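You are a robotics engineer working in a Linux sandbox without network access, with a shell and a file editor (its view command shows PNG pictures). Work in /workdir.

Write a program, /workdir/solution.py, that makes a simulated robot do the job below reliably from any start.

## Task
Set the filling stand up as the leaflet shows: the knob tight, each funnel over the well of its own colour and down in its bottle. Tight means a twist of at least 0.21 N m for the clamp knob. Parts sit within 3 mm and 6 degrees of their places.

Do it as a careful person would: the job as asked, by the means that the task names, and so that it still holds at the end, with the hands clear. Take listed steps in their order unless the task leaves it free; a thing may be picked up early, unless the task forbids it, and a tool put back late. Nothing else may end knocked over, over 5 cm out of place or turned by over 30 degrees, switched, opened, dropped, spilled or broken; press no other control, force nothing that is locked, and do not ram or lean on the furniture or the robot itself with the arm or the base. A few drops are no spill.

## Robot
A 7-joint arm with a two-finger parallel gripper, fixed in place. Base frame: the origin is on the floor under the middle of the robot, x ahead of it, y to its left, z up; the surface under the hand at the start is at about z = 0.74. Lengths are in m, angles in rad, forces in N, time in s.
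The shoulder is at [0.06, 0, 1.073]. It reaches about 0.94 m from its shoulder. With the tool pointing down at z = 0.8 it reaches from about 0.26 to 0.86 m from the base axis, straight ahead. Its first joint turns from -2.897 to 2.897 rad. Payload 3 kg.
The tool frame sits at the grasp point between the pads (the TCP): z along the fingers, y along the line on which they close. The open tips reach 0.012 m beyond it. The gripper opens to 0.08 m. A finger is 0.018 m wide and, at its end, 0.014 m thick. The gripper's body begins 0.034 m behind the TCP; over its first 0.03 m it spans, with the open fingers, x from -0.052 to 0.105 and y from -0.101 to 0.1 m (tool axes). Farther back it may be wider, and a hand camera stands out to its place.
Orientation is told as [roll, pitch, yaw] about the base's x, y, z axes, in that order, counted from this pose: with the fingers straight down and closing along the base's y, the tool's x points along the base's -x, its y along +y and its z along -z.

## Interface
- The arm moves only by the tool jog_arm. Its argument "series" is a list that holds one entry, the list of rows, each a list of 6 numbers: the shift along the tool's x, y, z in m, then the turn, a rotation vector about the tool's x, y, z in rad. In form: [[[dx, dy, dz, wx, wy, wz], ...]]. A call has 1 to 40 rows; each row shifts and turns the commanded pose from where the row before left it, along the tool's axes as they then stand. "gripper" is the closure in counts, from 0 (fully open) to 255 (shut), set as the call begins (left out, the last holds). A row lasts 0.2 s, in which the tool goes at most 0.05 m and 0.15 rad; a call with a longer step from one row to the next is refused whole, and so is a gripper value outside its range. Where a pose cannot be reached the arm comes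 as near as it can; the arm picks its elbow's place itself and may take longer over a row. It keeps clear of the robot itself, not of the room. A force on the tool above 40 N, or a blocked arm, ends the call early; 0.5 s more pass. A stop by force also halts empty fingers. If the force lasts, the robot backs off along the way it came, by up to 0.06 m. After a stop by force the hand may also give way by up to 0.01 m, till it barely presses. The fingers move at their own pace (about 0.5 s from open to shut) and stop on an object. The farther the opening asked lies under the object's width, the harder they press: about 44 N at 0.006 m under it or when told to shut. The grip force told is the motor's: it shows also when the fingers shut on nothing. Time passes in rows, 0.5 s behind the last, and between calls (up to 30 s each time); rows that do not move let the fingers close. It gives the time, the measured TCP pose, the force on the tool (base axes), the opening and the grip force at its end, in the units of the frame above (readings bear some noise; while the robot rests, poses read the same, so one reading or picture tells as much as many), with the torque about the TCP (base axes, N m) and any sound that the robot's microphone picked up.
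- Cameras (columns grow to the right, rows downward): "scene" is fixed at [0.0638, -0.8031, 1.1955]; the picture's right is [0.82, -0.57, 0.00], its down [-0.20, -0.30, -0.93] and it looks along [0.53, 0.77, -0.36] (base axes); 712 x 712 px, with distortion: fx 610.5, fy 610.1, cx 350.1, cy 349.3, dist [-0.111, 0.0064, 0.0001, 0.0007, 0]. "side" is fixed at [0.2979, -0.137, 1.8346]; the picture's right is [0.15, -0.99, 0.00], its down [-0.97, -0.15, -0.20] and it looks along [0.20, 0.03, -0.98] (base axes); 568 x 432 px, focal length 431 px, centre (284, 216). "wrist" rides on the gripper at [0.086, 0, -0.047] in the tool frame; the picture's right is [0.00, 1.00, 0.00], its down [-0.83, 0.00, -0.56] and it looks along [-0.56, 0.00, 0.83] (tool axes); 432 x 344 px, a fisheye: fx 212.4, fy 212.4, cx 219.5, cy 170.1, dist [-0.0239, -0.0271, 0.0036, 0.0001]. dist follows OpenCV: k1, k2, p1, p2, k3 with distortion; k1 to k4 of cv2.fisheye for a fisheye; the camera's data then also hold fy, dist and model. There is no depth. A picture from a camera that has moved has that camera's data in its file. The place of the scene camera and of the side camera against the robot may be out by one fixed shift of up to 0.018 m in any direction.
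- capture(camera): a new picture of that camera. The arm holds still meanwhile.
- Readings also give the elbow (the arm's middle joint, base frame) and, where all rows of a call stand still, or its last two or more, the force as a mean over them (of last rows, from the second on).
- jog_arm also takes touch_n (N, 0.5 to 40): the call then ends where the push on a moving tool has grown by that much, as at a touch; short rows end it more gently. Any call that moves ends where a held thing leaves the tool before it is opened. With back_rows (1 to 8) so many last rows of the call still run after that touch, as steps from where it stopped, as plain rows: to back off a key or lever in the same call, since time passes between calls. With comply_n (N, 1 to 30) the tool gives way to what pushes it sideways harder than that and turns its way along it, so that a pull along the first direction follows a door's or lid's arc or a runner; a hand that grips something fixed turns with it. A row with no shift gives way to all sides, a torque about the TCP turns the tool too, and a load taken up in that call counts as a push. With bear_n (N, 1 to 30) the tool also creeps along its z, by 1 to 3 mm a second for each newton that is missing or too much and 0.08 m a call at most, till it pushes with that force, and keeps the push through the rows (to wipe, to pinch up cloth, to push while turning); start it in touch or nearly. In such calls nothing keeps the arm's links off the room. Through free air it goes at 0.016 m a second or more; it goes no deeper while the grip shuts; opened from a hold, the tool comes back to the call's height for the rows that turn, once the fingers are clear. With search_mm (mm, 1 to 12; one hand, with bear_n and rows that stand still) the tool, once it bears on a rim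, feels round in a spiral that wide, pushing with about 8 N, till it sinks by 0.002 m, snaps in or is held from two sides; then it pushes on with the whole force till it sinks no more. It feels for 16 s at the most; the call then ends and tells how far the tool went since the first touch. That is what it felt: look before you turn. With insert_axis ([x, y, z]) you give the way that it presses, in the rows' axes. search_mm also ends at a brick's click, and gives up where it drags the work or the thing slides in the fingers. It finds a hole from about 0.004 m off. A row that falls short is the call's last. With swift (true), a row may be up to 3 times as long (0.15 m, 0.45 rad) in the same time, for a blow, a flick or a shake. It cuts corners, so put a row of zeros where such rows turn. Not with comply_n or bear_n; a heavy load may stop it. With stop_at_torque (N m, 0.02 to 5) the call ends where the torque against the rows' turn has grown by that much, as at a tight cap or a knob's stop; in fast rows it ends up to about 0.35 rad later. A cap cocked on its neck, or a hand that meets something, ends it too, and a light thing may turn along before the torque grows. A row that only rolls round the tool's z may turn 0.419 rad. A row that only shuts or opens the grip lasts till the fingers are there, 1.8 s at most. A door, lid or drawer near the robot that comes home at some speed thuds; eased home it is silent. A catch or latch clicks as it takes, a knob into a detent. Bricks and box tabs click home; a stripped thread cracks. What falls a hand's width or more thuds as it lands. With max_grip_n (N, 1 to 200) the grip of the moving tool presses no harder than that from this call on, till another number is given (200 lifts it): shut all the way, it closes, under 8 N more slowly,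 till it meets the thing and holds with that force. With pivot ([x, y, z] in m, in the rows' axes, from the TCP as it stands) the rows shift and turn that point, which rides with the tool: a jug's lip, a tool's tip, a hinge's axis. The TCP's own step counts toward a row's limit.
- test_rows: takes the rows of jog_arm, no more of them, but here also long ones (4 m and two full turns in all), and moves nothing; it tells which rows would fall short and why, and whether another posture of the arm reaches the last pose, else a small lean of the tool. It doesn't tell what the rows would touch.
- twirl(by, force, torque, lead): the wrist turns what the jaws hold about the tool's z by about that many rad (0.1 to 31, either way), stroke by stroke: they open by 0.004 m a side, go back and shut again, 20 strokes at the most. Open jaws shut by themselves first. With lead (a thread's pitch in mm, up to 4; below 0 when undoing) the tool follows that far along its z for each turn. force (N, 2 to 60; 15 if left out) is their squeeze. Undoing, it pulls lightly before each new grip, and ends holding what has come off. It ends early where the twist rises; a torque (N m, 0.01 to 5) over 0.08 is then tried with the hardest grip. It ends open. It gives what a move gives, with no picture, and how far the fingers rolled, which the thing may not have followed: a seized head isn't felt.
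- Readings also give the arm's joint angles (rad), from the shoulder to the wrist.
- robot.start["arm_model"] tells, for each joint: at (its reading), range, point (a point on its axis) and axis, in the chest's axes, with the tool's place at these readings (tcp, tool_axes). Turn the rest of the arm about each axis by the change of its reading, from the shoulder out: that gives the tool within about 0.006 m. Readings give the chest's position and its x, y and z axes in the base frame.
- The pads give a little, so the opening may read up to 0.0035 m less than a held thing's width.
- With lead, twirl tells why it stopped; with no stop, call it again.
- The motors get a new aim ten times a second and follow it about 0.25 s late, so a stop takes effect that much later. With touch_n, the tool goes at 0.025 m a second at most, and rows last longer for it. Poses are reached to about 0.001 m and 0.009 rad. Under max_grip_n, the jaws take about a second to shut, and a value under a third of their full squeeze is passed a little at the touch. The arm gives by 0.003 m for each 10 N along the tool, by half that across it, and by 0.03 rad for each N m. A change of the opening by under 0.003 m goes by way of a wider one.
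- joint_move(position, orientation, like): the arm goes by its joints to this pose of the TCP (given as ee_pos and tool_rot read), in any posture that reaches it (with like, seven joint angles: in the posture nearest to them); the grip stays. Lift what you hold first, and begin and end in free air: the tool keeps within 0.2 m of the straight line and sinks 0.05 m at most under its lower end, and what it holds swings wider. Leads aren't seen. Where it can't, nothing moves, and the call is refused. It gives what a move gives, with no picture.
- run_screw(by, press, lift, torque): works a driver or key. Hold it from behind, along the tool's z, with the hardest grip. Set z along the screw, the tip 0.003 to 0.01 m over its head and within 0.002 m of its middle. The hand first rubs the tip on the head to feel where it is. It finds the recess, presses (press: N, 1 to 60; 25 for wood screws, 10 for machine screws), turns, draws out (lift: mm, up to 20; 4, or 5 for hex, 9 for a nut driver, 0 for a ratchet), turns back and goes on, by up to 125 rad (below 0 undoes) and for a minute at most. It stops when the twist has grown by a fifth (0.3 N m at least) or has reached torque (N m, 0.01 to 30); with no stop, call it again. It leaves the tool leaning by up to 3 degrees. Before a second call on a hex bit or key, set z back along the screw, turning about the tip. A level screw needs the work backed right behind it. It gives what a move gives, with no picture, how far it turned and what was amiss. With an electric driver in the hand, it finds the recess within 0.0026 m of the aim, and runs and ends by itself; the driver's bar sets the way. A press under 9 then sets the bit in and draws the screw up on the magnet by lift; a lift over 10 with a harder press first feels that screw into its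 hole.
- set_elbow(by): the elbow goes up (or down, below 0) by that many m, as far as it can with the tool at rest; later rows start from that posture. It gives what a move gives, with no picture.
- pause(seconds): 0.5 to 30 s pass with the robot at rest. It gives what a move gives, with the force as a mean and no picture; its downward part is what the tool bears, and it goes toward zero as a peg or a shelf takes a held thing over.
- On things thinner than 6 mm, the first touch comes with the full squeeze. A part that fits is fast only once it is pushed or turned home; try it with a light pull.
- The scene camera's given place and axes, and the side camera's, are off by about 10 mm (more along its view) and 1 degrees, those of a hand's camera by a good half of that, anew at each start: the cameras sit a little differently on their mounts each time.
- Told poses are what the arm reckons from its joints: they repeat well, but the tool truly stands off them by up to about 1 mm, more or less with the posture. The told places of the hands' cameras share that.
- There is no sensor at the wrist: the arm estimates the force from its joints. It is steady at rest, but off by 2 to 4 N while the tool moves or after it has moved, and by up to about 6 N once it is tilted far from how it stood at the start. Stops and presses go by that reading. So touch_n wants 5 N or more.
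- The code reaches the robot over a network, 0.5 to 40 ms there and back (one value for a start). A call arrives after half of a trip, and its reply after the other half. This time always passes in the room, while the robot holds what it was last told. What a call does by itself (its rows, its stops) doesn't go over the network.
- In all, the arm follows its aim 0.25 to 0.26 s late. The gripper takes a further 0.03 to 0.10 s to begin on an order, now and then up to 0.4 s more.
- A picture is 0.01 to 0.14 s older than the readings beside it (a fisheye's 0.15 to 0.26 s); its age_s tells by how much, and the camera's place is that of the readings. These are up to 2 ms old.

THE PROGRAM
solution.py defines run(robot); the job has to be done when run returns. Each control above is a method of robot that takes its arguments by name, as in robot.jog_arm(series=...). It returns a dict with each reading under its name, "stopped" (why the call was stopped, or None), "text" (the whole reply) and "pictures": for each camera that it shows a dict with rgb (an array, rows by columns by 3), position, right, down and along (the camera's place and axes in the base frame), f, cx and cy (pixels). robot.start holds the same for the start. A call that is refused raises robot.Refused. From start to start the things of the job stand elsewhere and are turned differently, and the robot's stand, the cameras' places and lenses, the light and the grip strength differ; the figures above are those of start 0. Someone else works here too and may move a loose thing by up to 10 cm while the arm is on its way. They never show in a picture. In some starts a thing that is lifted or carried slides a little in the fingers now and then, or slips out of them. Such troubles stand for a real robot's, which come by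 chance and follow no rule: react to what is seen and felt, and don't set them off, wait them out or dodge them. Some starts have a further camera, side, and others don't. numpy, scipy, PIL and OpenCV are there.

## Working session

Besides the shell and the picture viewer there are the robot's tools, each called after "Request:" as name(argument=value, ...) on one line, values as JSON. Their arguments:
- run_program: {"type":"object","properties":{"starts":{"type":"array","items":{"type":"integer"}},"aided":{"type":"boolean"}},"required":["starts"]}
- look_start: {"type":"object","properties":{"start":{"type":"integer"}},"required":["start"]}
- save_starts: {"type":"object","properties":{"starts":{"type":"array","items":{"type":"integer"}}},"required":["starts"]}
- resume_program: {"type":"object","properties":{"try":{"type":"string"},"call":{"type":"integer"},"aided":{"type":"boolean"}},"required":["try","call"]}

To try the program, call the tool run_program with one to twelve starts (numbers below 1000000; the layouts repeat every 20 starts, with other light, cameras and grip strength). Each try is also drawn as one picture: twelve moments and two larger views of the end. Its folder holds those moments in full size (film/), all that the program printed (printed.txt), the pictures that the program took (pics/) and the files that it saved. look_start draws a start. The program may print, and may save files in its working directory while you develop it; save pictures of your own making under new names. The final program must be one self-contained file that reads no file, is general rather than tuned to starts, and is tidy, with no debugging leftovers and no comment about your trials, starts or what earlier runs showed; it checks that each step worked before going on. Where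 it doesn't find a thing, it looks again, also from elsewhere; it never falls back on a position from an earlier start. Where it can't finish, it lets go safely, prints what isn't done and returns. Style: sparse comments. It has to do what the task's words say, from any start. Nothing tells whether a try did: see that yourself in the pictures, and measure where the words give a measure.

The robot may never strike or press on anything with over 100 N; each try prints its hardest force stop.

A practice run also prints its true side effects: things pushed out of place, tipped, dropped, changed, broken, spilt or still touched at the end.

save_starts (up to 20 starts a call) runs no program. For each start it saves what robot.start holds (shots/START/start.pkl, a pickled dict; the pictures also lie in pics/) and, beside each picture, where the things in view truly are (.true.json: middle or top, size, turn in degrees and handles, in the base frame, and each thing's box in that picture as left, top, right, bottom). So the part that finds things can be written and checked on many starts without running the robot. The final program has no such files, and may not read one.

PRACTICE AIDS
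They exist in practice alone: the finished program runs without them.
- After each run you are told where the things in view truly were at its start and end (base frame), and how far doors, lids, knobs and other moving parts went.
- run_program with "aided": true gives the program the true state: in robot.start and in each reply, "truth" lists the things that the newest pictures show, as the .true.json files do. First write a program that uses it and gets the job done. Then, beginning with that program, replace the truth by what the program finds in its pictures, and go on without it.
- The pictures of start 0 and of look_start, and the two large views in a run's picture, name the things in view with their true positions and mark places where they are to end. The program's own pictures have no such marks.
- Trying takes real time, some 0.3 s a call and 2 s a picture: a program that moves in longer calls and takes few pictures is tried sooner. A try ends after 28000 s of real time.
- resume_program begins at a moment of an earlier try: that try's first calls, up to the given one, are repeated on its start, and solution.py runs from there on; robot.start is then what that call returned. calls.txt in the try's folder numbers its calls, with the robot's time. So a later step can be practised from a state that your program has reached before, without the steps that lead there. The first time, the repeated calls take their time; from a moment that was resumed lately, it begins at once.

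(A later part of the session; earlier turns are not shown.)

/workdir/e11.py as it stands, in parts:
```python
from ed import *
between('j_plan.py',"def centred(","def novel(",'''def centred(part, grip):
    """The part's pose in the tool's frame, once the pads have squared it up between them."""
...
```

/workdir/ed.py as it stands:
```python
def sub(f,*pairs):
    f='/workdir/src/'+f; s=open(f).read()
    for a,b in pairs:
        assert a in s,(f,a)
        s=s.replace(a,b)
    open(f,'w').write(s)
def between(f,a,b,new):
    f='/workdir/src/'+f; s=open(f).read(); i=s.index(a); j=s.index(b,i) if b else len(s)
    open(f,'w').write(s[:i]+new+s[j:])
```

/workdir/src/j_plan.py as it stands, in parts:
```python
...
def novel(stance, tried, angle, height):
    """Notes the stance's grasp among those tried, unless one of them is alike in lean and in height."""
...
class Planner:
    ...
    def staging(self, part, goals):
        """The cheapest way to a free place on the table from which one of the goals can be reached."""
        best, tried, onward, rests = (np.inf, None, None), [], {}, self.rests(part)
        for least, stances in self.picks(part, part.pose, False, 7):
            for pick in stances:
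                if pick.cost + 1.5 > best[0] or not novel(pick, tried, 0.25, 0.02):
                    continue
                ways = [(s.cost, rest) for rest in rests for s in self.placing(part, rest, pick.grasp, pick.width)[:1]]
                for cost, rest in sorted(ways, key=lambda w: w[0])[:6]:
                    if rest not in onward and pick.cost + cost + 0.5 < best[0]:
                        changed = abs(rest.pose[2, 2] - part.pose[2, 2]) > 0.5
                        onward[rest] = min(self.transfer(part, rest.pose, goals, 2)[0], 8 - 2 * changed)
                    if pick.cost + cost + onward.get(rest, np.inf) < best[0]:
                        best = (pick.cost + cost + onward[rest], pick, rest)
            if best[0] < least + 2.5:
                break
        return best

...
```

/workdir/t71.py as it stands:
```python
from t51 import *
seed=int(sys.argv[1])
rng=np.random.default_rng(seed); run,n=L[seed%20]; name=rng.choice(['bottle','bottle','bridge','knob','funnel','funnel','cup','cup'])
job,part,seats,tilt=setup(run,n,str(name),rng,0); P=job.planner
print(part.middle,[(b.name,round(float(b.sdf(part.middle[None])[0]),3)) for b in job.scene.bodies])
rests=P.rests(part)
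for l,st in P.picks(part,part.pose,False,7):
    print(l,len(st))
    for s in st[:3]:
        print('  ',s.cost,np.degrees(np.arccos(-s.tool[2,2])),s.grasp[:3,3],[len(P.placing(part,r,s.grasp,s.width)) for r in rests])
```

```bash
cd /workdir && export OMP_NUM_THREADS=1 OPENBLAS_NUM_THREADS=1 && python3 - <<'E'
from ed import *
sub('j_plan.py',("not novel(pick, tried, 0.25, 0.02)","not novel(pick, tried, 0.25 if best[1] else 0.07, 0.02)"))
E
python3 t51.py l 118 125 198 133 9 51 119 158; python3 t71.py 125 | cut -c1-150 | head -20; python3 t71.py 198 | cut -c1-150 | head -12
```

```text
118 023_start51 knob t180 r0.69 []  2.9 1.2 7s
125 022_start37 knob t180 r0.51 [('stand', 15)]  3.1 1.2 9s
198 023_start51 knob t90 r0.74 [('leaflet', 13)]  FAIL 4s
133 023_start43 funnel t73 r0.89 [('leaflet', 11)]  FAIL 4s
9 023_start39 knob t180 r0.44 []  2.8 1.2 6s
51 023_start41 knob t180 r0.72 [('tube board', 2)]  2.5 1.2 8s
119 023_start52 knob t180 r0.48 [('stand', 4), ('tube board', 5)]  2.9 1.2 7s
158 023_start51 knob t180 r0.65 [('stand', 15)]  2.8 1.2 8s
[ 0.5561 -0.1129  0.7495] [('leaflet', 0.269), ('prop', 0.269), ('stand', 0.031), ('tube board', 0.096), ('bridge', 0.19), ('ring board', 0.224), ('fu
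0.29424145532805657 0
0.610767183180522 2
   1.2071009381256004 37.50988630967286 [0.0003 0.     0.0016] [0, 0, 0, 0, 0, 0, 0, 0, 0, 0, 0, 0, 0, 0, 0, 0, 0, 0, 0, 0, 0, 0, 0, 0, 0, 0, 0, 0, 0,
   1.427519033358012 43.41931400717148 [-0.0004  0.0003  0.002 ] [0, 0, 0, 0, 0, 0, 0, 0, 0, 0, 0, 0, 0, 0, 0, 0, 0, 0, 0, 0, 0, 0, 0, 0, 0, 0, 0, 0, 
1.0745702893352274 7
   1.1891563303488373 42.727206575618844 [ 0.0019 -0.0018 -0.0008] [0, 0, 0, 0, 0, 0, 0, 0, 0, 0, 0, 0, 0, 0, 0, 0, 2, 4, 4, 4, 4, 4, 4, 4, 10, 4, 4, 
   1.3042471104572433 45.00000000000001 [0.    0.    0.001] [0, 0, 0, 0, 0, 0, 0, 0, 0, 0, 0, 0, 0, 0, 0, 0, 5, 2, 2, 2, 2, 10, 10, 2, 2, 2, 2, 2, 2, 
   1.3052759578586213 45.00000000000003 [0.    0.    0.001] [0, 0, 0, 0, 0, 0, 0, 0, 0, 0, 0, 0, 0, 0, 0, 0, 5, 2, 2, 2, 2, 10, 2, 2, 2, 2, 2, 2, 2, 5
0 40
   1.4711854568912106 42.58765500252889 [ 0.0019 -0.0021 -0.0013] [0, 0, 0, 0, 0, 0, 0, 0, 0, 0, 0, 0, 0, 0, 0, 0, 1, 3, 3, 3, 3, 3, 3, 3, 1, 3, 3, 3,
   1.4923567350635243 40.079438177274376 [ 0.0015 -0.0016 -0.0015] [0, 0, 0, 0, 0, 0, 0, 0, 0, 0, 0, 0, 0, 0, 0, 0, 0, 0, 0, 0, 0, 0, 0, 0, 0, 0, 0, 0
   1.5188941165651866 45.63404251199838 [ 0.0016 -0.0019 -0.0012] [0, 0, 0, 0, 0, 0, 0, 0, 0, 0, 0, 0, 0, 0, 0, 0, 3, 3, 3, 3, 3, 3, 15, 3, 3, 3, 3, 3
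[ 0.7896 -0.0944  0.7564] [('leaflet', 0.031), ('prop', 0.03), ('stand', 0.087), ('tube board', 0.216), ('bridge', 0.195), ('ring board', 0.153), ('fu
0.0 0
0.421794392710699 0
1.2697244003255588 0
0 0
```

```bash
cd /workdir && export OMP_NUM_THREADS=1 OPENBLAS_NUM_THREADS=1 && cat mk.sh && ./mk.sh && wc -l src/*.py solution.py && ls
```

```text
#!/bin/sh
cd /workdir; cat src/[a-w]_*.py src/y_dev.py > solution.py; python3 -c "import ast;ast.parse(open('solution.py').read())"; wc -l solution.py
2117 solution.py
   143 src/a_base.py
    59 src/b_view.py
   183 src/c_shape.py
    44 src/d_models.py
   223 src/e_fit.py
    64 src/f_calib.py
    55 src/g_scan.py
   257 src/h_find.py
    61 src/i_scene.py
   365 src/j_plan.py
    94 src/k_arm.py
   241 src/l_look.py
   274 src/m_job.py
    38 src/x_collect.py
    54 src/y_dev.py
  2117 solution.py
  4272 total
bak
calls.py
dev.py
e1.py
e10.py
e11.py
e2.py
e3.py
e4.py
e5.py
e6.py
e7.py
e8.py
e9.py
ed.py
fake.py
mk.sh
nt.sh
pics
replay.py
run1.py
run2.py
run3.py
run4.py
runs
sheet.py
shots
solution.py
src
start0
t1.py
t10.py
t11.py
t12.py
t13.py
t14.py
t15.py
t16.py
t17.py
t18.py
t19.py
t2.py
t20.py
t21.py
t22.py
t23.py
t24.py
t25.py
t26.py
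t27.py
t28.py
t29.py
t3.py
t30.py
t31.py
t32.py
t33.py
t34.py
t35.py
t36.py
t37.py
t38.py
t39.py
t4.py
t40.py
t41.py
t42.py
t43.py
t44.py
t45.py
t46.py
t47.py
t48.py
t49.py
t5.py
t50.py
t51.py
t52.py
t53.py
t54.py
t55.py
t56.py
t57.py
t58.py
t59.py
t6.py
t60.py
t61.py
t62.py
t63.py
t64.py
t65.py
t66.py
t67.py
t68.py
t69.py
t7.py
t70.py
t71.py
t8.py
t9.py
v
```

```bash
cd /workdir && cat src/m_job.py
```

```text
# For each part: its foot's height over the stand's once it is set in, and how far above that it can first catch.
SEATS = {"bottle": (PLATE, 0.018), "bridge": (0.187, 0.024), "knob": (0.2047, 0.0065),
         "funnel": (0.143, 0.0545), "cup": (0.2052, 0.021)}
KNOB_HOME, PITCH, TIGHT = 0.197, 1.0, 0.28
GLASS_GRIP, GRIP, HARD_GRIP = 19, 30, 34


class Job(Lookout):
    def __init__(self, robot):
        super().__init__(robot)
        self.stance, self.shied, self.done = None, None, []

    def withdraw(self):
        """Leaves the place of the last pick or release the way that the hand came."""
        if self.stance is not None and self.stance.entered:
            risen, self.stance.entered = self.arm.pose[2, 3] - self.stance.tool[2, 3], False
            stops = [shifted(self.stance.tool, s) for s in self.stance.way if s[2] > risen]
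            if stops and not self.arm.slide(*stops, step=0.005, touch_n=20):
                raise Mishap("the hand caught on something on its way out")

    def approach(self, part, stance, views):
        """Brings the open fingers round the part, correcting by sight on the way."""
        arm, others, (lift, away) = self.arm, self.others(part, 0.12), stance.way
        self.travel(stance.q)
        arm.open(stance.opening)
        self.stance, stance.entered = stance, True
        ways = leeway(part, 0.001, 0.01 * (part.pose[2, 2] < 0.9999 or part.name == "bridge"))
        for shifts in ([lift + 0.25 * (away - lift)], [lift, 0 * lift]):
            views = views[-3:] + [self.look()]
            canvases = [v.fresh() for v in views]
            body = refine(part, canvases, ways, others, (1.5, 1.0, 0.8))
            newest = support(body, canvases[-1:], others)
            note("approach", body, newest, shown(body, canvases[-1:], others), gap(body.pose, part.pose))
            if newest < 0.4 * body.score and (self.shied is None or norm(self.shied - part.middle) > 0.005):
                self.shied = part.middle
                raise Mishap(f"the {part.name} seems to have moved")
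            part.pose, stance.tool = body.pose, body.pose @ stance.grasp
            if not arm.slide(*(shifted(stance.tool, s) for s in shifts), step=0.005, touch_n=9):
                raise Mishap(f"the hand met something on its way to the {part.name}")

    def pick(self, part, stance, views):
        arm = self.arm
        self.approach(part, stance, views)
        note("at grasp", (arm.pose[:3, 3] - stance.tool[:3, 3]) * 1000, gap(arm.pose, stance.tool))
        arm.shut(GLASS_GRIP if part.shape.clear else GRIP)
        note("width", arm.opening)
        if not -0.007 < arm.opening - stance.width < 0.003:
            raise Mishap(f"the fingers missed the {part.name}")
        grip = centred(part, inv(arm.pose) @ part.pose)
        if not arm.slide(shifted(stance.tool, stance.way[0]), step=0.004, touch_n=12):
            raise Mishap(f"the {part.name} didn't come up")
        self.held, self.grip, self.felt = part, grip, None
        self.withdraw()

    def hover(self, goal):
        """Carries the part to above the goal, and sees how it then sits in the fingers."""
        stances = self.planner.placing(self.held, goal, inv(self.grip), self.stance.width)
        if not stances and np.less(gap(inv(self.grip), self.stance.grasp), (0.005, 0.1)).all():
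            stances = self.planner.placing(self.held, goal, self.stance.grasp, self.stance.width)
        if not stances:
            raise Mishap(f"the {self.held.name} can't be placed as it is held")
        self.stance = min(stances, key=lambda s: s.cost + 0.03 * norm(s.q - self.arm.q))
        self.travel(self.stance.q)
        self.stance.entered = True
        return self.look_held()

    def look_held(self, proof=0.05):
        view = self.look()
        self.fit_held(view, proof)
        return view

    def aim(self, pose):
        """Sets the stance's tool pose so that the part, as it is now held, gets to the pose."""
        now = self.stance.tool @ self.grip
        turn = turn_between(now[:3, 2], pose[:3, 2]) @ now[:3, :3]
        if self.held.name == "bridge":
            turn = max((pose[:3, :3] @ rot_z(a) for a in (0, np.pi)), key=lambda R: np.trace(R.T @ turn))
        self.stance.tool = frame(turn, pose[:3, 3]) @ inv(self.grip)
        return self.stance.tool

    def let_go(self):
        self.stance.tool = self.arm.pose
        self.held.pose, self.held = self.arm.pose @ self.grip, None
        self.arm.open(self.stance.opening)
        self.withdraw()

    def put_down(self, goal):
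        self.hover(goal)
        tool = self.aim(self.stance.pose)
        self.arm.slide(shifted(tool, self.stance.way[0]), touch_n=9)
        self.arm.slide(shifted(tool, -0.02 * UP), step=0.0015, touch_n=6)
        note("put down", self.held.at(self.arm.pose @ self.grip), self.arm.state["stopped"])
        self.let_go()

    def goal(self, part, seat):
        return Goal(self.stand.pose @ seat, SEATS[part.name][1] + 0.045, [self.stand, *self.fitted])

    def insert(self, part, seat):
        arm, entry = self.arm, SEATS[part.name][1]
        goal = self.goal(part, seat)
        if not self.fit_stand([self.hover(goal)], 0.002):
            self.stance.entered = False
            self.locate_stand()
            self.hover(self.goal(part, seat))

        def short():
            return arm.pose[2, 3] - self.stance.tool[2, 3]

        for proof, width in ((0.05, 4), (-0.03, 5), (0.02, 8)):
            arm.slide(shifted(self.aim(self.stand.pose @ seat), (entry + 0.014) * UP), step=0.005, touch_n=9)
            self.fit_stand([self.look_held(proof)], 0.001)
            tool = self.aim(self.stand.pose @ seat)
            arm.slide(shifted(tool, (entry + 0.01) * UP), step=0.002, touch_n=9)
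            note("over", part.at(arm.pose @ self.grip), (arm.pose[:3, 3] - tool[:3, 3]) * 1000)
            touched = not arm.slide(shifted(tool, -0.012 * UP), step=0.002, touch_n=7)
            note("down", short(), arm.state["wrist_force"], arm.state["stopped"])
            slack = 0.011 if part.name == "bottle" else 0.003
            for _ in range(2):
                if touched and slack < short() < (0.015 if part.name == "funnel" else entry + 0.01):
                    arm.jog([arm.STILL] * 3, bear_n=8, search_mm=width, insert_axis=(-arm.pose[2, :3]).tolist())
                    note("search", short(), arm.state["stopped"])
            if touched and short() < slack:
                self.let_go()
                self.felt, part.pose = part, self.stand.pose @ seat
                return
        raise Mishap(f"the {part.name} doesn't go in")

    def carry(self, part, seats, views):
        """Takes the part to one of the seats or, where that is out of the hand's range, to a better place."""
        goals = [self.goal(part, seat) for seat in seats]
        cost, stance, goal = self.planner.transfer(part, part.pose, goals)
        if cost > 3:
            cost, stance, goal = min((cost - 1, stance, goal), self.planner.staging(part, goals), key=lambda p: p[0])
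        if stance is None:
            raise Lost(f"the {part.name} can't be grasped")
        note("plan", cost, goal.rise, np.degrees(np.arccos(-stance.tool[2, 2].clip(-1, 1))), stance.grasp[:3, 3] * 1000)
        self.pick(part, stance, views)
        self.look_held()
        if goal in goals:
            self.insert(part, seats[goals.index(goal)])
        else:
            self.put_down(goal)

    def recover(self):
        """Gets the hand clear, and empty."""
        part = self.held
        dropped = part is not None and self.arm.opening < 0.005
        if dropped:
            self.held = None
            part.pose = shifted(resting(part.shape, 0), np.r_[(self.arm.pose @ self.grip)[:2, 3], TABLE_LEVEL])
        if dropped or self.held is None and self.stance is not None and self.stance.entered:
            self.arm.open(self.stance.opening)
        self.withdraw()
        if self.held is not None:
            for grasp in (inv(self.grip), self.stance.grasp):
                rest = self.planner.rest_for(part, grasp, self.stance.width)
                if rest is not None:
                    self.grip = centred(part, inv(grasp))
                    return self.put_down(rest)
            raise Lost(f"there is no place for the {part.name}")

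    def sits(self, part, seat):
        off = inv(self.stand.pose @ seat) @ part.pose
        lowest = KNOB_HOME - seat[2, 3] if part.name == "knob" else 0
        slack = 0.008 if part.shape.clear else 0.003
        note("sits", part.name, off[:3, 3] * 1000, np.degrees(np.arccos(off[2, 2].clip(-1, 1)))) if norm(off[:3, 3]) < 0.04 else None
        return norm(off[:2, 3]) < 0.004 and lowest - slack - 0.001 < off[2, 3] < slack and off[2, 2] > np.cos(0.12 if lowest else 0.07)

    def install(self, part, seats):
        """Gets the part into one of the seats, sees that it is there, and tells which."""
        for _ in range(12):
            try:
                self.recover()
                views = self.locate(part)
                seat = next((s for s in seats if self.sits(part, s)), None)
                if seat is None:
                    self.carry(part, seats, views)
                    continue
                if part.name == "knob":
                    self.tighten(part)
                if part.shape.clear:
                    part.pose = shifted(part.pose, UP * ((self.stand.pose @ seat)[2, 3] - part.pose[2, 3]))
                self.fitted.append(part)
                return seat
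            except Mishap as why:
                print(f"Trying again: {why}")
        raise Lost(f"the {part.name} isn't in place")

    def wind(self):
        """Turns the knob on till the pads ride over its corners, and tells the twist that it bore."""
        arm, idle, twists, narrowest = self.arm, [], [], np.inf
        arm.open(0.05)
        for _ in range(6):
            arm.do("pause", seconds=0.5)
            idle.append(arm.state["torque"][2])
        arm.shut(HARD_GRIP)
        while len(twists) < 4 or len(twists) < 30 and arm.opening < narrowest + 0.001 and np.mean(twists[-3:]) < 3 * TIGHT:
            narrowest = min(narrowest, arm.opening)
            arm.jog([[0, 0, 0, 0, 0, 0.06]])
            twists.append(arm.state["torque"][2] - np.mean(idle))
            note("wind", twists[-1], arm.opening, arm.q[6])
        arm.open(0.05)
        return np.convolve(twists, np.ones(3) / 3, "valid").max()

    def tighten(self, knob):
        arm = self.arm
        top = (self.stand.pose[:3, 3] + knob.pose[:3, 3]) / 2 * [1, 1, 0] + UP * (knob.pose[2, 3] + 0.015)
        tools = frame(rot_z(np.radians(np.arange(0, 360, 10))) @ TOOL_DOWN, top)
        q, ok = self.planner.postures(shifted(tools, 0.05 * UP))
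        k = np.argmin(np.where(ok, np.abs(q[:, 6] + 1.4), np.inf))
        self.travel(q[k])
        arm.open(0.05)
        self.stance = Stance(0, knob.pose, tools[k], [0.02 * UP, 0.06 * UP], q[k], 0.031, 0.05)
        self.stance.entered = True
        if not arm.slide(tools[k], step=0.005, touch_n=9):
            raise Mishap("the hand met something on its way to the knob")
        arm.slide(tools[k])
        for _ in range(4):
            stopped = arm.do("twirl", by=31, force=15, torque=0.3, lead=PITCH)
            note("twirl", stopped, arm.state.get("fingers rolled"), arm.pose[2, 3], arm.q[6])
            if stopped:
                break
        home = self.stand.pose[2, 3] + KNOB_HOME
        arm.slide(shifted(tools[k], UP * (home + 0.014 - top[2])))
        twist = self.wind()
        self.withdraw()
        knob.pose = shifted(knob.pose, UP * (home - knob.pose[2, 3]))
        self.locate(knob)
        if twist < TIGHT or knob.pose[2, 3] > home + 0.0025:
            raise Mishap("the knob isn't tight yet")

    def step(self, name):
        seats = [frame(None, (x, 0, SEATS[name][0])) for x in ((-WELL_X, WELL_X) if WANTED[name] == 2 else (0,))]
        parts = sorted(self.scene.named(name), key=lambda b: round(b.pose[2, 2], 1))
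        while len(parts) < len(seats):
            parts.append(Body(name, KINDS[name].shape, frame(None, -UP), 0.0, (name == "funnel") * (-parts[0].tint if parts else 1)))
            self.scene.bodies.append(parts[-1])
        free = list(seats)
        for part in parts:
            taken = self.install(part, [seats[int(part.tint > 0)]] if name == "funnel" else free)
            free = [s for s in free if s is not taken]

    def give_up(self):
        """Puts down what the hand holds, at worst straight below, and takes the hand away."""
        arm = self.arm
        with contextlib.suppress(Mishap, Lost):
            self.recover()
        with contextlib.suppress(Mishap):
            if self.held is not None:
                arm.slide(shifted(arm.pose, UP * (TABLE_LEVEL - arm.pose[2, 3])), step=0.005, touch_n=7)
                arm.open()
            arm.slide(shifted(arm.pose, 0.06 * UP), touch_n=9)

    def run(self):
        for _ in range(3):
            with contextlib.suppress(Mishap):
                self.survey()
                break
        if self.stand is None:
            raise Lost("the stand wasn't found")
        for name in SEATS:
            self.step(name)
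            self.done.append(name)


def run(robot):
    job = Job(robot)
    try:
        job.run()
    except (Mishap, Lost) as why:
        print(f"Stopped because {why}. Not done:", ", ".join(name for name in SEATS if name not in job.done))
        job.give_up()
```

Request:
run_program(starts=[139,120,121,111,112,113,114,115,116,117,118,122])

```text
start 139: the program ran to its end; ended at 717 s after 381 calls; force stops 0; side effects: none; picture: runs/028_start139/film.png
truly, at the start (base frame, m): filling stand middle [0.54, 0.452, 0.845], turned 50.0 degrees; funnel bridge middle [0.309, 0.548, 0.765], turned -33.0 degrees; open bottle middle [0.314, 0.738, 0.825], turned -155.0 degrees; filling funnel middle [0.888, 0.335, 0.762], turned -49.0 degrees; strainer cup middle [0.796, 0.106, 0.763], turned -29.0 degrees; open bottle middle [0.697, 0.421, 0.817], turned 173.0 degrees; filling funnel middle [0.694, 0.141, 0.788], turned -135.0 degrees; strainer cup middle [0.573, 0.178, 0.756], turned -180.0 degrees; clamp knob middle [0.405, 0.343, 0.749], turned 162.0 degrees
truly, at the end (base frame, m): filling stand middle [0.54, 0.452, 0.845], turned 50.0 degrees; funnel bridge middle [0.541, 0.452, 0.932], turned -128.0 degrees; open bottle middle [0.497, 0.4, 0.83], turned -153.0 degrees; filling funnel middle [0.888, 0.335, 0.762], turned -49.0 degrees; strainer cup middle [0.796, 0.106, 0.763], turned -29.0 degrees; open bottle middle [0.585, 0.504, 0.83], turned -163.0 degrees; filling funnel middle [0.694, 0.141, 0.788], turned -135.0 degrees; strainer cup middle [0.573, 0.178, 0.756], turned -180.0 degrees; clamp knob middle [0.54, 0.452, 0.946], turned 119.0 degrees; parts board middle [0.762, 0.239, 0.772], turned -45.0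 degrees; leaflet middle [0.782, 0.575, 0.873], turned -46.0 degrees
Trying again: the part has slipped
Stopped because the funnel can't be grasped. Not done: funnel, cup
cpu 71 calls 381 t 717

start 120: the program ran to its end; ended at 913 s after 515 calls; force stops 0; side effects: none; picture: runs/028_start120/film.png
truly, at the start (base frame, m): filling stand middle [0.453, -0.059, 0.845], turned -82.0 degrees; funnel bridge middle [0.56, 0.225, 0.765], turned -58.0 degrees; open bottle middle [0.691, 0.324, 0.825], turned 180.0 degrees; filling funnel middle [0.487, -0.265, 0.78], turned -7.0 degrees; strainer cup middle [0.686, -0.211, 0.764], turned -169.0 degrees; open bottle middle [0.599, -0.011, 0.817], turned -26.0 degrees; filling funnel middle [0.425, -0.385, 0.78], turned -104.0 degrees; strainer cup middle [0.675, -0.351, 0.764], turned 74.0 degrees; clamp knob middle [0.833, -0.347, 0.749], turned 130.0 degrees; parts board middle [0.624, 0.265, 0.751], turned -58.0 degrees
truly, at the end (base frame, m): filling stand middle [0.453, -0.059, 0.845], turned -82.0 degrees; funnel bridge middle [0.453, -0.059, 0.932], turned -82.0 degrees; open bottle middle [0.445, 0.009, 0.83], turned 111.0 degrees; filling funnel middle [0.444, 0.008, 0.923], turned 35.0 degrees; strainer cup middle [0.463, -0.125, 0.961], turned -176.0 degrees; open bottle middle [0.464, -0.126, 0.83], turned -54.0 degrees; filling funnel middle [0.464, -0.125, 0.923], turned -121.0 degrees; strainer cup middle [0.444, 0.008, 0.961], turned 106.0 degrees; clamp knob middle [0.453, -0.059, 0.946], turned -3.0 degrees; parts board middle [0.624, 0.265, 0.751], turned -58.0 degrees
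cpu 62 calls 515 t 913

start 121: the program ran to its end; ended at 1054 s after 573 calls; force stops 0; side effects: none; picture: runs/028_start121/film.png
truly, at the start (base frame, m): filling stand middle [0.705, -0.074, 0.845], turned -98.0 degrees; funnel bridge middle [0.566, 0.21, 0.765], turned -98.0 degrees; open bottle middle [0.854, 0.289, 0.764], turned 84.0 degrees; filling funnel middle [0.82, -0.391, 0.762], turned 71.0 degrees; strainer cup middle [0.488, -0.15, 0.756], turned 66.0 degrees; open bottle middle [0.57, -0.001, 0.817], turned 150.0 degrees; filling funnel middle [0.466, -0.313, 0.78], turned 58.0 degrees; strainer cup middle [0.562, -0.384, 0.764], turned 83.0 degrees; clamp knob middle [0.614, -0.504, 0.749], turned 83.0 degrees
truly, at the end (base frame, m): filling stand middle [0.704, -0.074, 0.845], turned -98.0 degrees; funnel bridge middle [0.704, -0.073, 0.932], turned -98.0 degrees; open bottle middle [0.695, -0.143, 0.83], turned -147.0 degrees; filling funnel middle [0.714, -0.007, 0.923], turned -43.0 degrees; strainer cup middle [0.714, -0.007, 0.961], turned 76.0 degrees; open bottle middle [0.713, -0.008, 0.83], turned 170.0 degrees; filling funnel middle [0.695, -0.142, 0.923], turned 14.0 degrees; strainer cup middle [0.694, -0.142, 0.961], turned 111.0 degrees; clamp knob middle [0.704, -0.074, 0.946], turned 76.0 degrees; leaflet middle [0.917, -0.057, 0.873], turned -92.0 degrees; parts board middle [0.659, -0.354, 0.772], turned -86.0 degrees
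cpu 90 calls 573 t 1054

start 111: the program ran to its end; ended at 986 s after 558 calls; force stops 0; side effects: none; picture: runs/028_start111/film.png
truly, at the start (base frame, m): filling stand middle [0.597, -0.09, 0.845], turned 171.0 degrees; funnel bridge middle [0.54, 0.133, 0.765], turned -82.0 degrees; open bottle middle [0.602, 0.243, 0.825], turned 14.0 degrees; filling funnel middle [0.699, -0.527, 0.788], turned -25.0 degrees; strainer cup middle [0.67, -0.365, 0.764], turned -94.0 degrees; open bottle middle [0.733, -0.066, 0.764], turned 164.0 degrees; filling funnel middle [0.531, -0.22, 0.78], turned -83.0 degrees; strainer cup middle [0.454, -0.544, 0.756], turned -91.0 degrees; clamp knob middle [0.766, -0.097, 0.749], turned -144.0 degrees
truly, at the end (base frame, m): filling stand middle [0.597, -0.09, 0.845], turned 171.0 degrees; funnel bridge middle [0.597, -0.089, 0.932], turned 171.0 degrees; open bottle middle [0.662, -0.101, 0.83], turned 5.0 degrees; filling funnel middle [0.665, -0.1, 0.923], turned 6.0 degrees; strainer cup middle [0.664, -0.1, 0.961], turned -74.0 degrees; open bottle middle [0.532, -0.079, 0.83], turned -128.0 degrees; filling funnel middle [0.53, -0.079, 0.923], turned -83.0 degrees; strainer cup middle [0.53, -0.078, 0.961], turned -50.0 degrees; clamp knob middle [0.597, -0.09, 0.946], turned 161.0 degrees; parts board middle [0.614, 0.143, 0.751], turned -82.0 degrees
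Trying again: the bottle seems to have moved
cpu 76 calls 558 t 986

start 112: the program ran to its end; ended at 1010 s after 567 calls; force stops 0; side effects: none; picture: runs/028_start112/film.png
truly, at the start (base frame, m): filling stand middle [0.592, -0.065, 0.845], turned 86.0 degrees; funnel bridge middle [0.528, 0.273, 0.765], turned -111.0 degrees; open bottle middle [0.798, 0.177, 0.764], turned -110.0 degrees; filling funnel middle [0.888, -0.337, 0.78], turned 95.0 degrees; strainer cup middle [0.457, -0.326, 0.756], turned -14.0 degrees; open bottle middle [0.455, 0.033, 0.817], turned 96.0 degrees; filling funnel middle [0.642, -0.299, 0.788], turned 101.0 degrees; strainer cup middle [0.543, -0.496, 0.756], turned 68.0 degrees; clamp knob middle [0.479, -0.108, 0.749], turned -129.0 degrees; parts board middle [0.598, 0.247, 0.751], turned -111.0 degrees
truly, at the end (base frame, m): filling stand middle [0.592, -0.065, 0.845], turned 85.0 degrees; funnel bridge middle [0.592, -0.065, 0.932], turned -95.0 degrees; open bottle middle [0.586, -0.132, 0.83], turned 63.0 degrees; filling funnel middle [0.587, -0.134, 0.923], turned 151.0 degrees; strainer cup middle [0.588, -0.133, 0.961], turned 16.0 degrees; open bottle middle [0.597, 0.004, 0.83], turned 36.0 degrees; filling funnel middle [0.598, 0.003, 0.923], turned 130.0 degrees; strainer cup middle [0.598, 0.002, 0.961], turned 118.0 degrees; clamp knob middle [0.592, -0.065, 0.946], turned -162.0 degrees; leaflet middle [0.923, -0.069, 0.873], turned -91.0 degrees; parts board middle [0.598, 0.247, 0.751], turned -111.0 degrees; parts board middle [0.648, -0.304, 0.772], turned -91.0 degrees
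cpu 86 calls 567 t 1010

start 113: the program ran to its end; ended at 1000 s after 551 calls; force stops 0; side effects: none; picture: runs/028_start113/film.png
truly, at the start (base frame, m): filling stand middle [0.617, -0.002, 0.845], turned -7.0 degrees; funnel bridge middle [0.583, 0.22, 0.765], turned -90.0 degrees; open bottle middle [0.863, 0.302, 0.764], turned -82.0 degrees; filling funnel middle [0.852, -0.335, 0.78], turned -8.0 degrees; strainer cup middle [0.482, -0.344, 0.756], turned 54.0 degrees; open bottle middle [0.457, 0.229, 0.817], turned -171.0 degrees; filling funnel middle [0.647, -0.468, 0.78], turned 48.0 degrees; strainer cup middle [0.454, -0.246, 0.756], turned 44.0 degrees; clamp knob middle [0.717, -0.183, 0.749], turned -138.0 degrees; parts board middle [0.658, -0.32, 0.772], turned -90.0 degrees
truly, at the end (base frame, m): filling stand middle [0.615, -0.003, 0.845], turned -7.0 degrees; funnel bridge middle [0.616, -0.003, 0.932], turned 173.0 degrees; open bottle middle [0.549, 0.006, 0.83], turned 13.0 degrees; filling funnel middle [0.55, 0.006, 0.923], turned -152.0 degrees; strainer cup middle [0.549, 0.006, 0.961], turned 94.0 degrees; open bottle middle [0.683, -0.012, 0.83], turned 158.0 degrees; filling funnel middle [0.683, -0.012, 0.923], turned 137.0 degrees; strainer cup middle [0.682, -0.013, 0.961], turned 73.0 degrees; clamp knob middle [0.615, -0.003, 0.946], turned -154.0 degrees; leaflet middle [0.916, -0.068, 0.873], turned -94.0 degrees; parts board middle [0.658, 0.22, 0.751], turned -90.0 degrees
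cpu 78 calls 551 t 1000

start 114: the program ran to its end; ended at 1028 s after 588 calls; force stops 0; side effects: none; picture: runs/028_start114/film.png
truly, at the start (base frame, m): filling stand middle [0.618, 0.269, 0.845], turned -36.0 degrees; funnel bridge middle [0.683, 0.52, 0.765], turned -90.0 degrees; open bottle middle [0.571, 0.549, 0.817], turned 156.0 degrees; filling funnel middle [0.906, -0.008, 0.78], turned -55.0 degrees; strainer cup middle [0.85, -0.115, 0.763], turned -28.0 degrees; open bottle middle [0.812, 0.358, 0.817], turned 30.0 degrees; filling funnel middle [0.818, 0.132, 0.763], turned -160.0 degrees; strainer cup middle [0.697, -0.029, 0.764], turned 149.0 degrees; clamp knob middle [0.732, -0.148, 0.749], turned -23.0 degrees
truly, at the end (base frame, m): filling stand middle [0.618, 0.268, 0.845], turned -35.0 degrees; funnel bridge middle [0.619, 0.268, 0.932], turned -33.0 degrees; open bottle middle [0.675, 0.23, 0.83], turned 87.0 degrees; filling funnel middle [0.563, 0.306, 0.923], turned -51.0 degrees; strainer cup middle [0.564, 0.307, 0.961], turned 33.0 degrees; open bottle middle [0.562, 0.308, 0.83], turned 12.0 degrees; filling funnel middle [0.674, 0.229, 0.923], turned -85.0 degrees; strainer cup middle [0.674, 0.229, 0.961], turned 168.0 degrees; clamp knob middle [0.618, 0.268, 0.946], turned -30.0 degrees; parts board middle [0.75, -0.005, 0.772], turned -86.0 degrees; leaflet middle [1.011, 0.264, 0.873], turned -85.0 degrees
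Trying again: the cup seems to have moved
cpu 73 calls 588 t 1028

start 115: the program ran to its end; ended at 1045 s after 612 calls; force stops 0; side effects: none; picture: runs/028_start115/film.png
truly, at the start (base frame, m): filling stand middle [0.658, -0.099, 0.845], turned -95.0 degrees; funnel bridge middle [0.564, 0.171, 0.765], turned -96.0 degrees; open bottle middle [0.833, 0.182, 0.817], turned -94.0 degrees; filling funnel middle [0.776, -0.523, 0.78], turned -38.0 degrees; strainer cup middle [0.485, -0.218, 0.756], turned 87.0 degrees; open bottle middle [0.694, 0.355, 0.764], turned -179.0 degrees; filling funnel middle [0.56, -0.533, 0.78], turned -133.0 degrees; strainer cup middle [0.616, -0.34, 0.764], turned -173.0 degrees; clamp knob middle [0.642, -0.248, 0.75], turned 132.0 degrees; parts board middle [0.639, 0.163, 0.751], turned -96.0 degrees; leaflet middle [0.899, -0.109, 0.873], turned -90.0 degrees
truly, at the end (base frame, m): filling stand middle [0.658, -0.099, 0.845], turned -95.0 degrees; funnel bridge middle [0.658, -0.099, 0.932], turned -95.0 degrees; open bottle middle [0.663, -0.03, 0.83], turned -88.0 degrees; filling funnel middle [0.665, -0.032, 0.923], turned -46.0 degrees; strainer cup middle [0.654, -0.165, 0.961], turned 101.0 degrees; open bottle middle [0.652, -0.167, 0.83], turned 143.0 degrees; filling funnel middle [0.653, -0.166, 0.923], turned -100.0 degrees; strainer cup middle [0.665, -0.031, 0.961], turned -142.0 degrees; clamp knob middle [0.658, -0.099, 0.946], turned 82.0 degrees; leaflet middle [0.899, -0.109, 0.873], turned -90.0 degrees; parts board middle [0.658, -0.37, 0.772], turned -90.0 degrees
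Trying again: the part has slipped
cpu 76 calls 612 t 1045

start 116: the program ran to its end; ended at 1055 s after 582 calls; force stops 0; side effects: none; picture: runs/028_start116/film.png
truly, at the start (base frame, m): filling stand middle [0.417, 0.296, 0.845], turned 41.0 degrees; funnel bridge middle [0.279, 0.571, 0.765], turned -55.0 degrees; open bottle middle [0.48, 0.776, 0.764], turned -58.0 degrees; filling funnel middle [0.85, 0.142, 0.788], turned 157.0 degrees; strainer cup middle [0.587, 0.391, 0.756], turned -144.0 degrees; open bottle middle [0.51, 0.485, 0.817], turned -146.0 degrees; filling funnel middle [0.568, 0.575, 0.78], turned 67.0 degrees; strainer cup middle [0.775, 0.07, 0.764], turned -91.0 degrees; clamp knob middle [0.685, 0.445, 0.749], turned -129.0 degrees
truly, at the end (base frame, m): filling stand middle [0.417, 0.296, 0.845], turned 41.0 degrees; funnel bridge middle [0.416, 0.296, 0.932], turned -139.0 degrees; open bottle middle [0.467, 0.34, 0.83], turned 172.0 degrees; filling funnel middle [0.365, 0.252, 0.923], turned 26.0 degrees; strainer cup middle [0.469, 0.341, 0.961], turned -134.0 degrees; open bottle middle [0.365, 0.251, 0.83], turned -27.0 degrees; filling funnel middle [0.468, 0.341, 0.923], turned 87.0 degrees; strainer cup middle [0.365, 0.252, 0.961], turned -62.0 degrees; clamp knob middle [0.417, 0.296, 0.946], turned -175.0 degrees
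cpu 80 calls 582 t 1055

start 117: the program ran to its end; ended at 1043 s after 558 calls; force stops 0; side effects: none; picture: runs/028_start117/film.png
truly, at the start (base frame, m): filling stand middle [0.5, -0.015, 0.845], turned -5.0 degrees; funnel bridge middle [0.539, 0.227, 0.765], turned -76.0 degrees; open bottle middle [0.802, 0.3, 0.764], turned -82.0 degrees; filling funnel middle [0.49, -0.403, 0.78], turned -73.0 degrees; strainer cup middle [0.551, -0.232, 0.764], turned -80.0 degrees; open bottle middle [0.779, 0.082, 0.764], turned -167.0 degrees; filling funnel middle [0.674, -0.413, 0.788], turned -86.0 degrees; strainer cup middle [0.582, -0.446, 0.761], turned -108.0 degrees; clamp knob middle [0.602, -0.151, 0.749], turned -8.0 degrees
truly, at the end (base frame, m): filling stand middle [0.5, -0.015, 0.845], turned -5.0 degrees; funnel bridge middle [0.499, -0.015, 0.932], turned 175.0 degrees; open bottle middle [0.433, -0.009, 0.83], turned -62.0 degrees; filling funnel middle [0.432, -0.01, 0.923], turned -4.0 degrees; strainer cup middle [0.568, -0.021, 0.961], turned -53.0 degrees; open bottle middle [0.568, -0.022, 0.83], turned 50.0 degrees; filling funnel middle [0.568, -0.021, 0.923], turned 11.0 degrees; strainer cup middle [0.432, -0.009, 0.961], turned -59.0 degrees; clamp knob middle [0.5, -0.015, 0.946], turned -6.0 degrees
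cpu 92 calls 558 t 1044

start 118: the program ran to its end; ended at 1078 s after 655 calls; force stops 0; side effects: none; picture: runs/028_start118/film.png
truly, at the start (base frame, m): filling stand middle [0.588, 0.017, 0.845], turned 106.0 degrees; funnel bridge middle [0.583, 0.27, 0.765], turned -90.0 degrees; open bottle middle [0.494, 0.28, 0.817], turned 172.0 degrees; filling funnel middle [0.654, -0.175, 0.788], turned -95.0 degrees; strainer cup middle [0.558, -0.152, 0.763], turned 32.0 degrees; open bottle middle [0.723, -0.073, 0.817], turned -101.0 degrees; filling funnel middle [0.86, -0.322, 0.78], turned -123.0 degrees; strainer cup middle [0.426, -0.173, 0.756], turned 70.0 degrees; clamp knob middle [0.611, -0.237, 0.757], turned -6.0 degrees
truly, at the end (base frame, m): filling stand middle [0.588, 0.017, 0.845], turned 106.0 degrees; funnel bridge middle [0.588, 0.018, 0.932], turned -74.0 degrees; open bottle middle [0.608, -0.049, 0.83], turned 97.0 degrees; filling funnel middle [0.607, -0.047, 0.923], turned -90.0 degrees; strainer cup middle [0.605, -0.048, 0.961], turned 18.0 degrees; open bottle middle [0.57, 0.081, 0.83], turned -73.0 degrees; filling funnel middle [0.568, 0.083, 0.923], turned -54.0 degrees; strainer cup middle [0.568, 0.083, 0.961], turned 111.0 degrees; clamp knob middle [0.588, 0.017, 0.946], turned -3.0 degrees; parts board middle [0.658, 0.27, 0.751], turned -90.0 degrees
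Trying again: the part has slipped
cpu 79 calls 655 t 1078

start 122: the program ran to its end; ended at 1093 s after 585 calls; force stops 0; side effects: none; picture: runs/028_start122/film.png
truly, at the start (base frame, m): filling stand middle [0.565, 0.524, 0.845], turned -7.0 degrees; funnel bridge middle [0.327, 0.639, 0.765], turned -45.0 degrees; open bottle middle [0.229, 0.784, 0.817], turned -76.0 degrees; filling funnel middle [0.861, 0.245, 0.763], turned -150.0 degrees; strainer cup middle [0.497, 0.277, 0.756], turned -73.0 degrees; open bottle middle [0.45, 0.774, 0.825], turned 32.0 degrees; filling funnel middle [0.727, 0.361, 0.788], turned 72.0 degrees; strainer cup middle [0.695, 0.116, 0.756], turned 89.0 degrees; clamp knob middle [0.428, 0.372, 0.749], turned 176.0 degrees; parts board middle [0.762, 0.31, 0.772], turned -45.0 degrees
truly, at the end (base frame, m): filling stand middle [0.565, 0.524, 0.845], turned -7.0 degrees; funnel bridge middle [0.564, 0.524, 0.932], turned -7.0 degrees; open bottle middle [0.497, 0.533, 0.83], turned -148.0 degrees; filling funnel middle [0.497, 0.533, 0.923], turned 71.0 degrees; strainer cup middle [0.498, 0.533, 0.961], turned -52.0 degrees; open bottle middle [0.634, 0.515, 0.83], turned 93.0 degrees; filling funnel middle [0.633, 0.517, 0.923], turned 154.0 degrees; strainer cup middle [0.633, 0.517, 0.961], turned 121.0 degrees; clamp knob middle [0.565, 0.524, 0.946], turned 150.0 degrees; leaflet middle [0.732, 0.715, 0.873], turned -44.0 degrees; parts board middle [0.762, 0.31, 0.772], turned -45.0 degrees
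Trying again: the bottle seems to have moved
cpu 71 calls 585 t 1093
```

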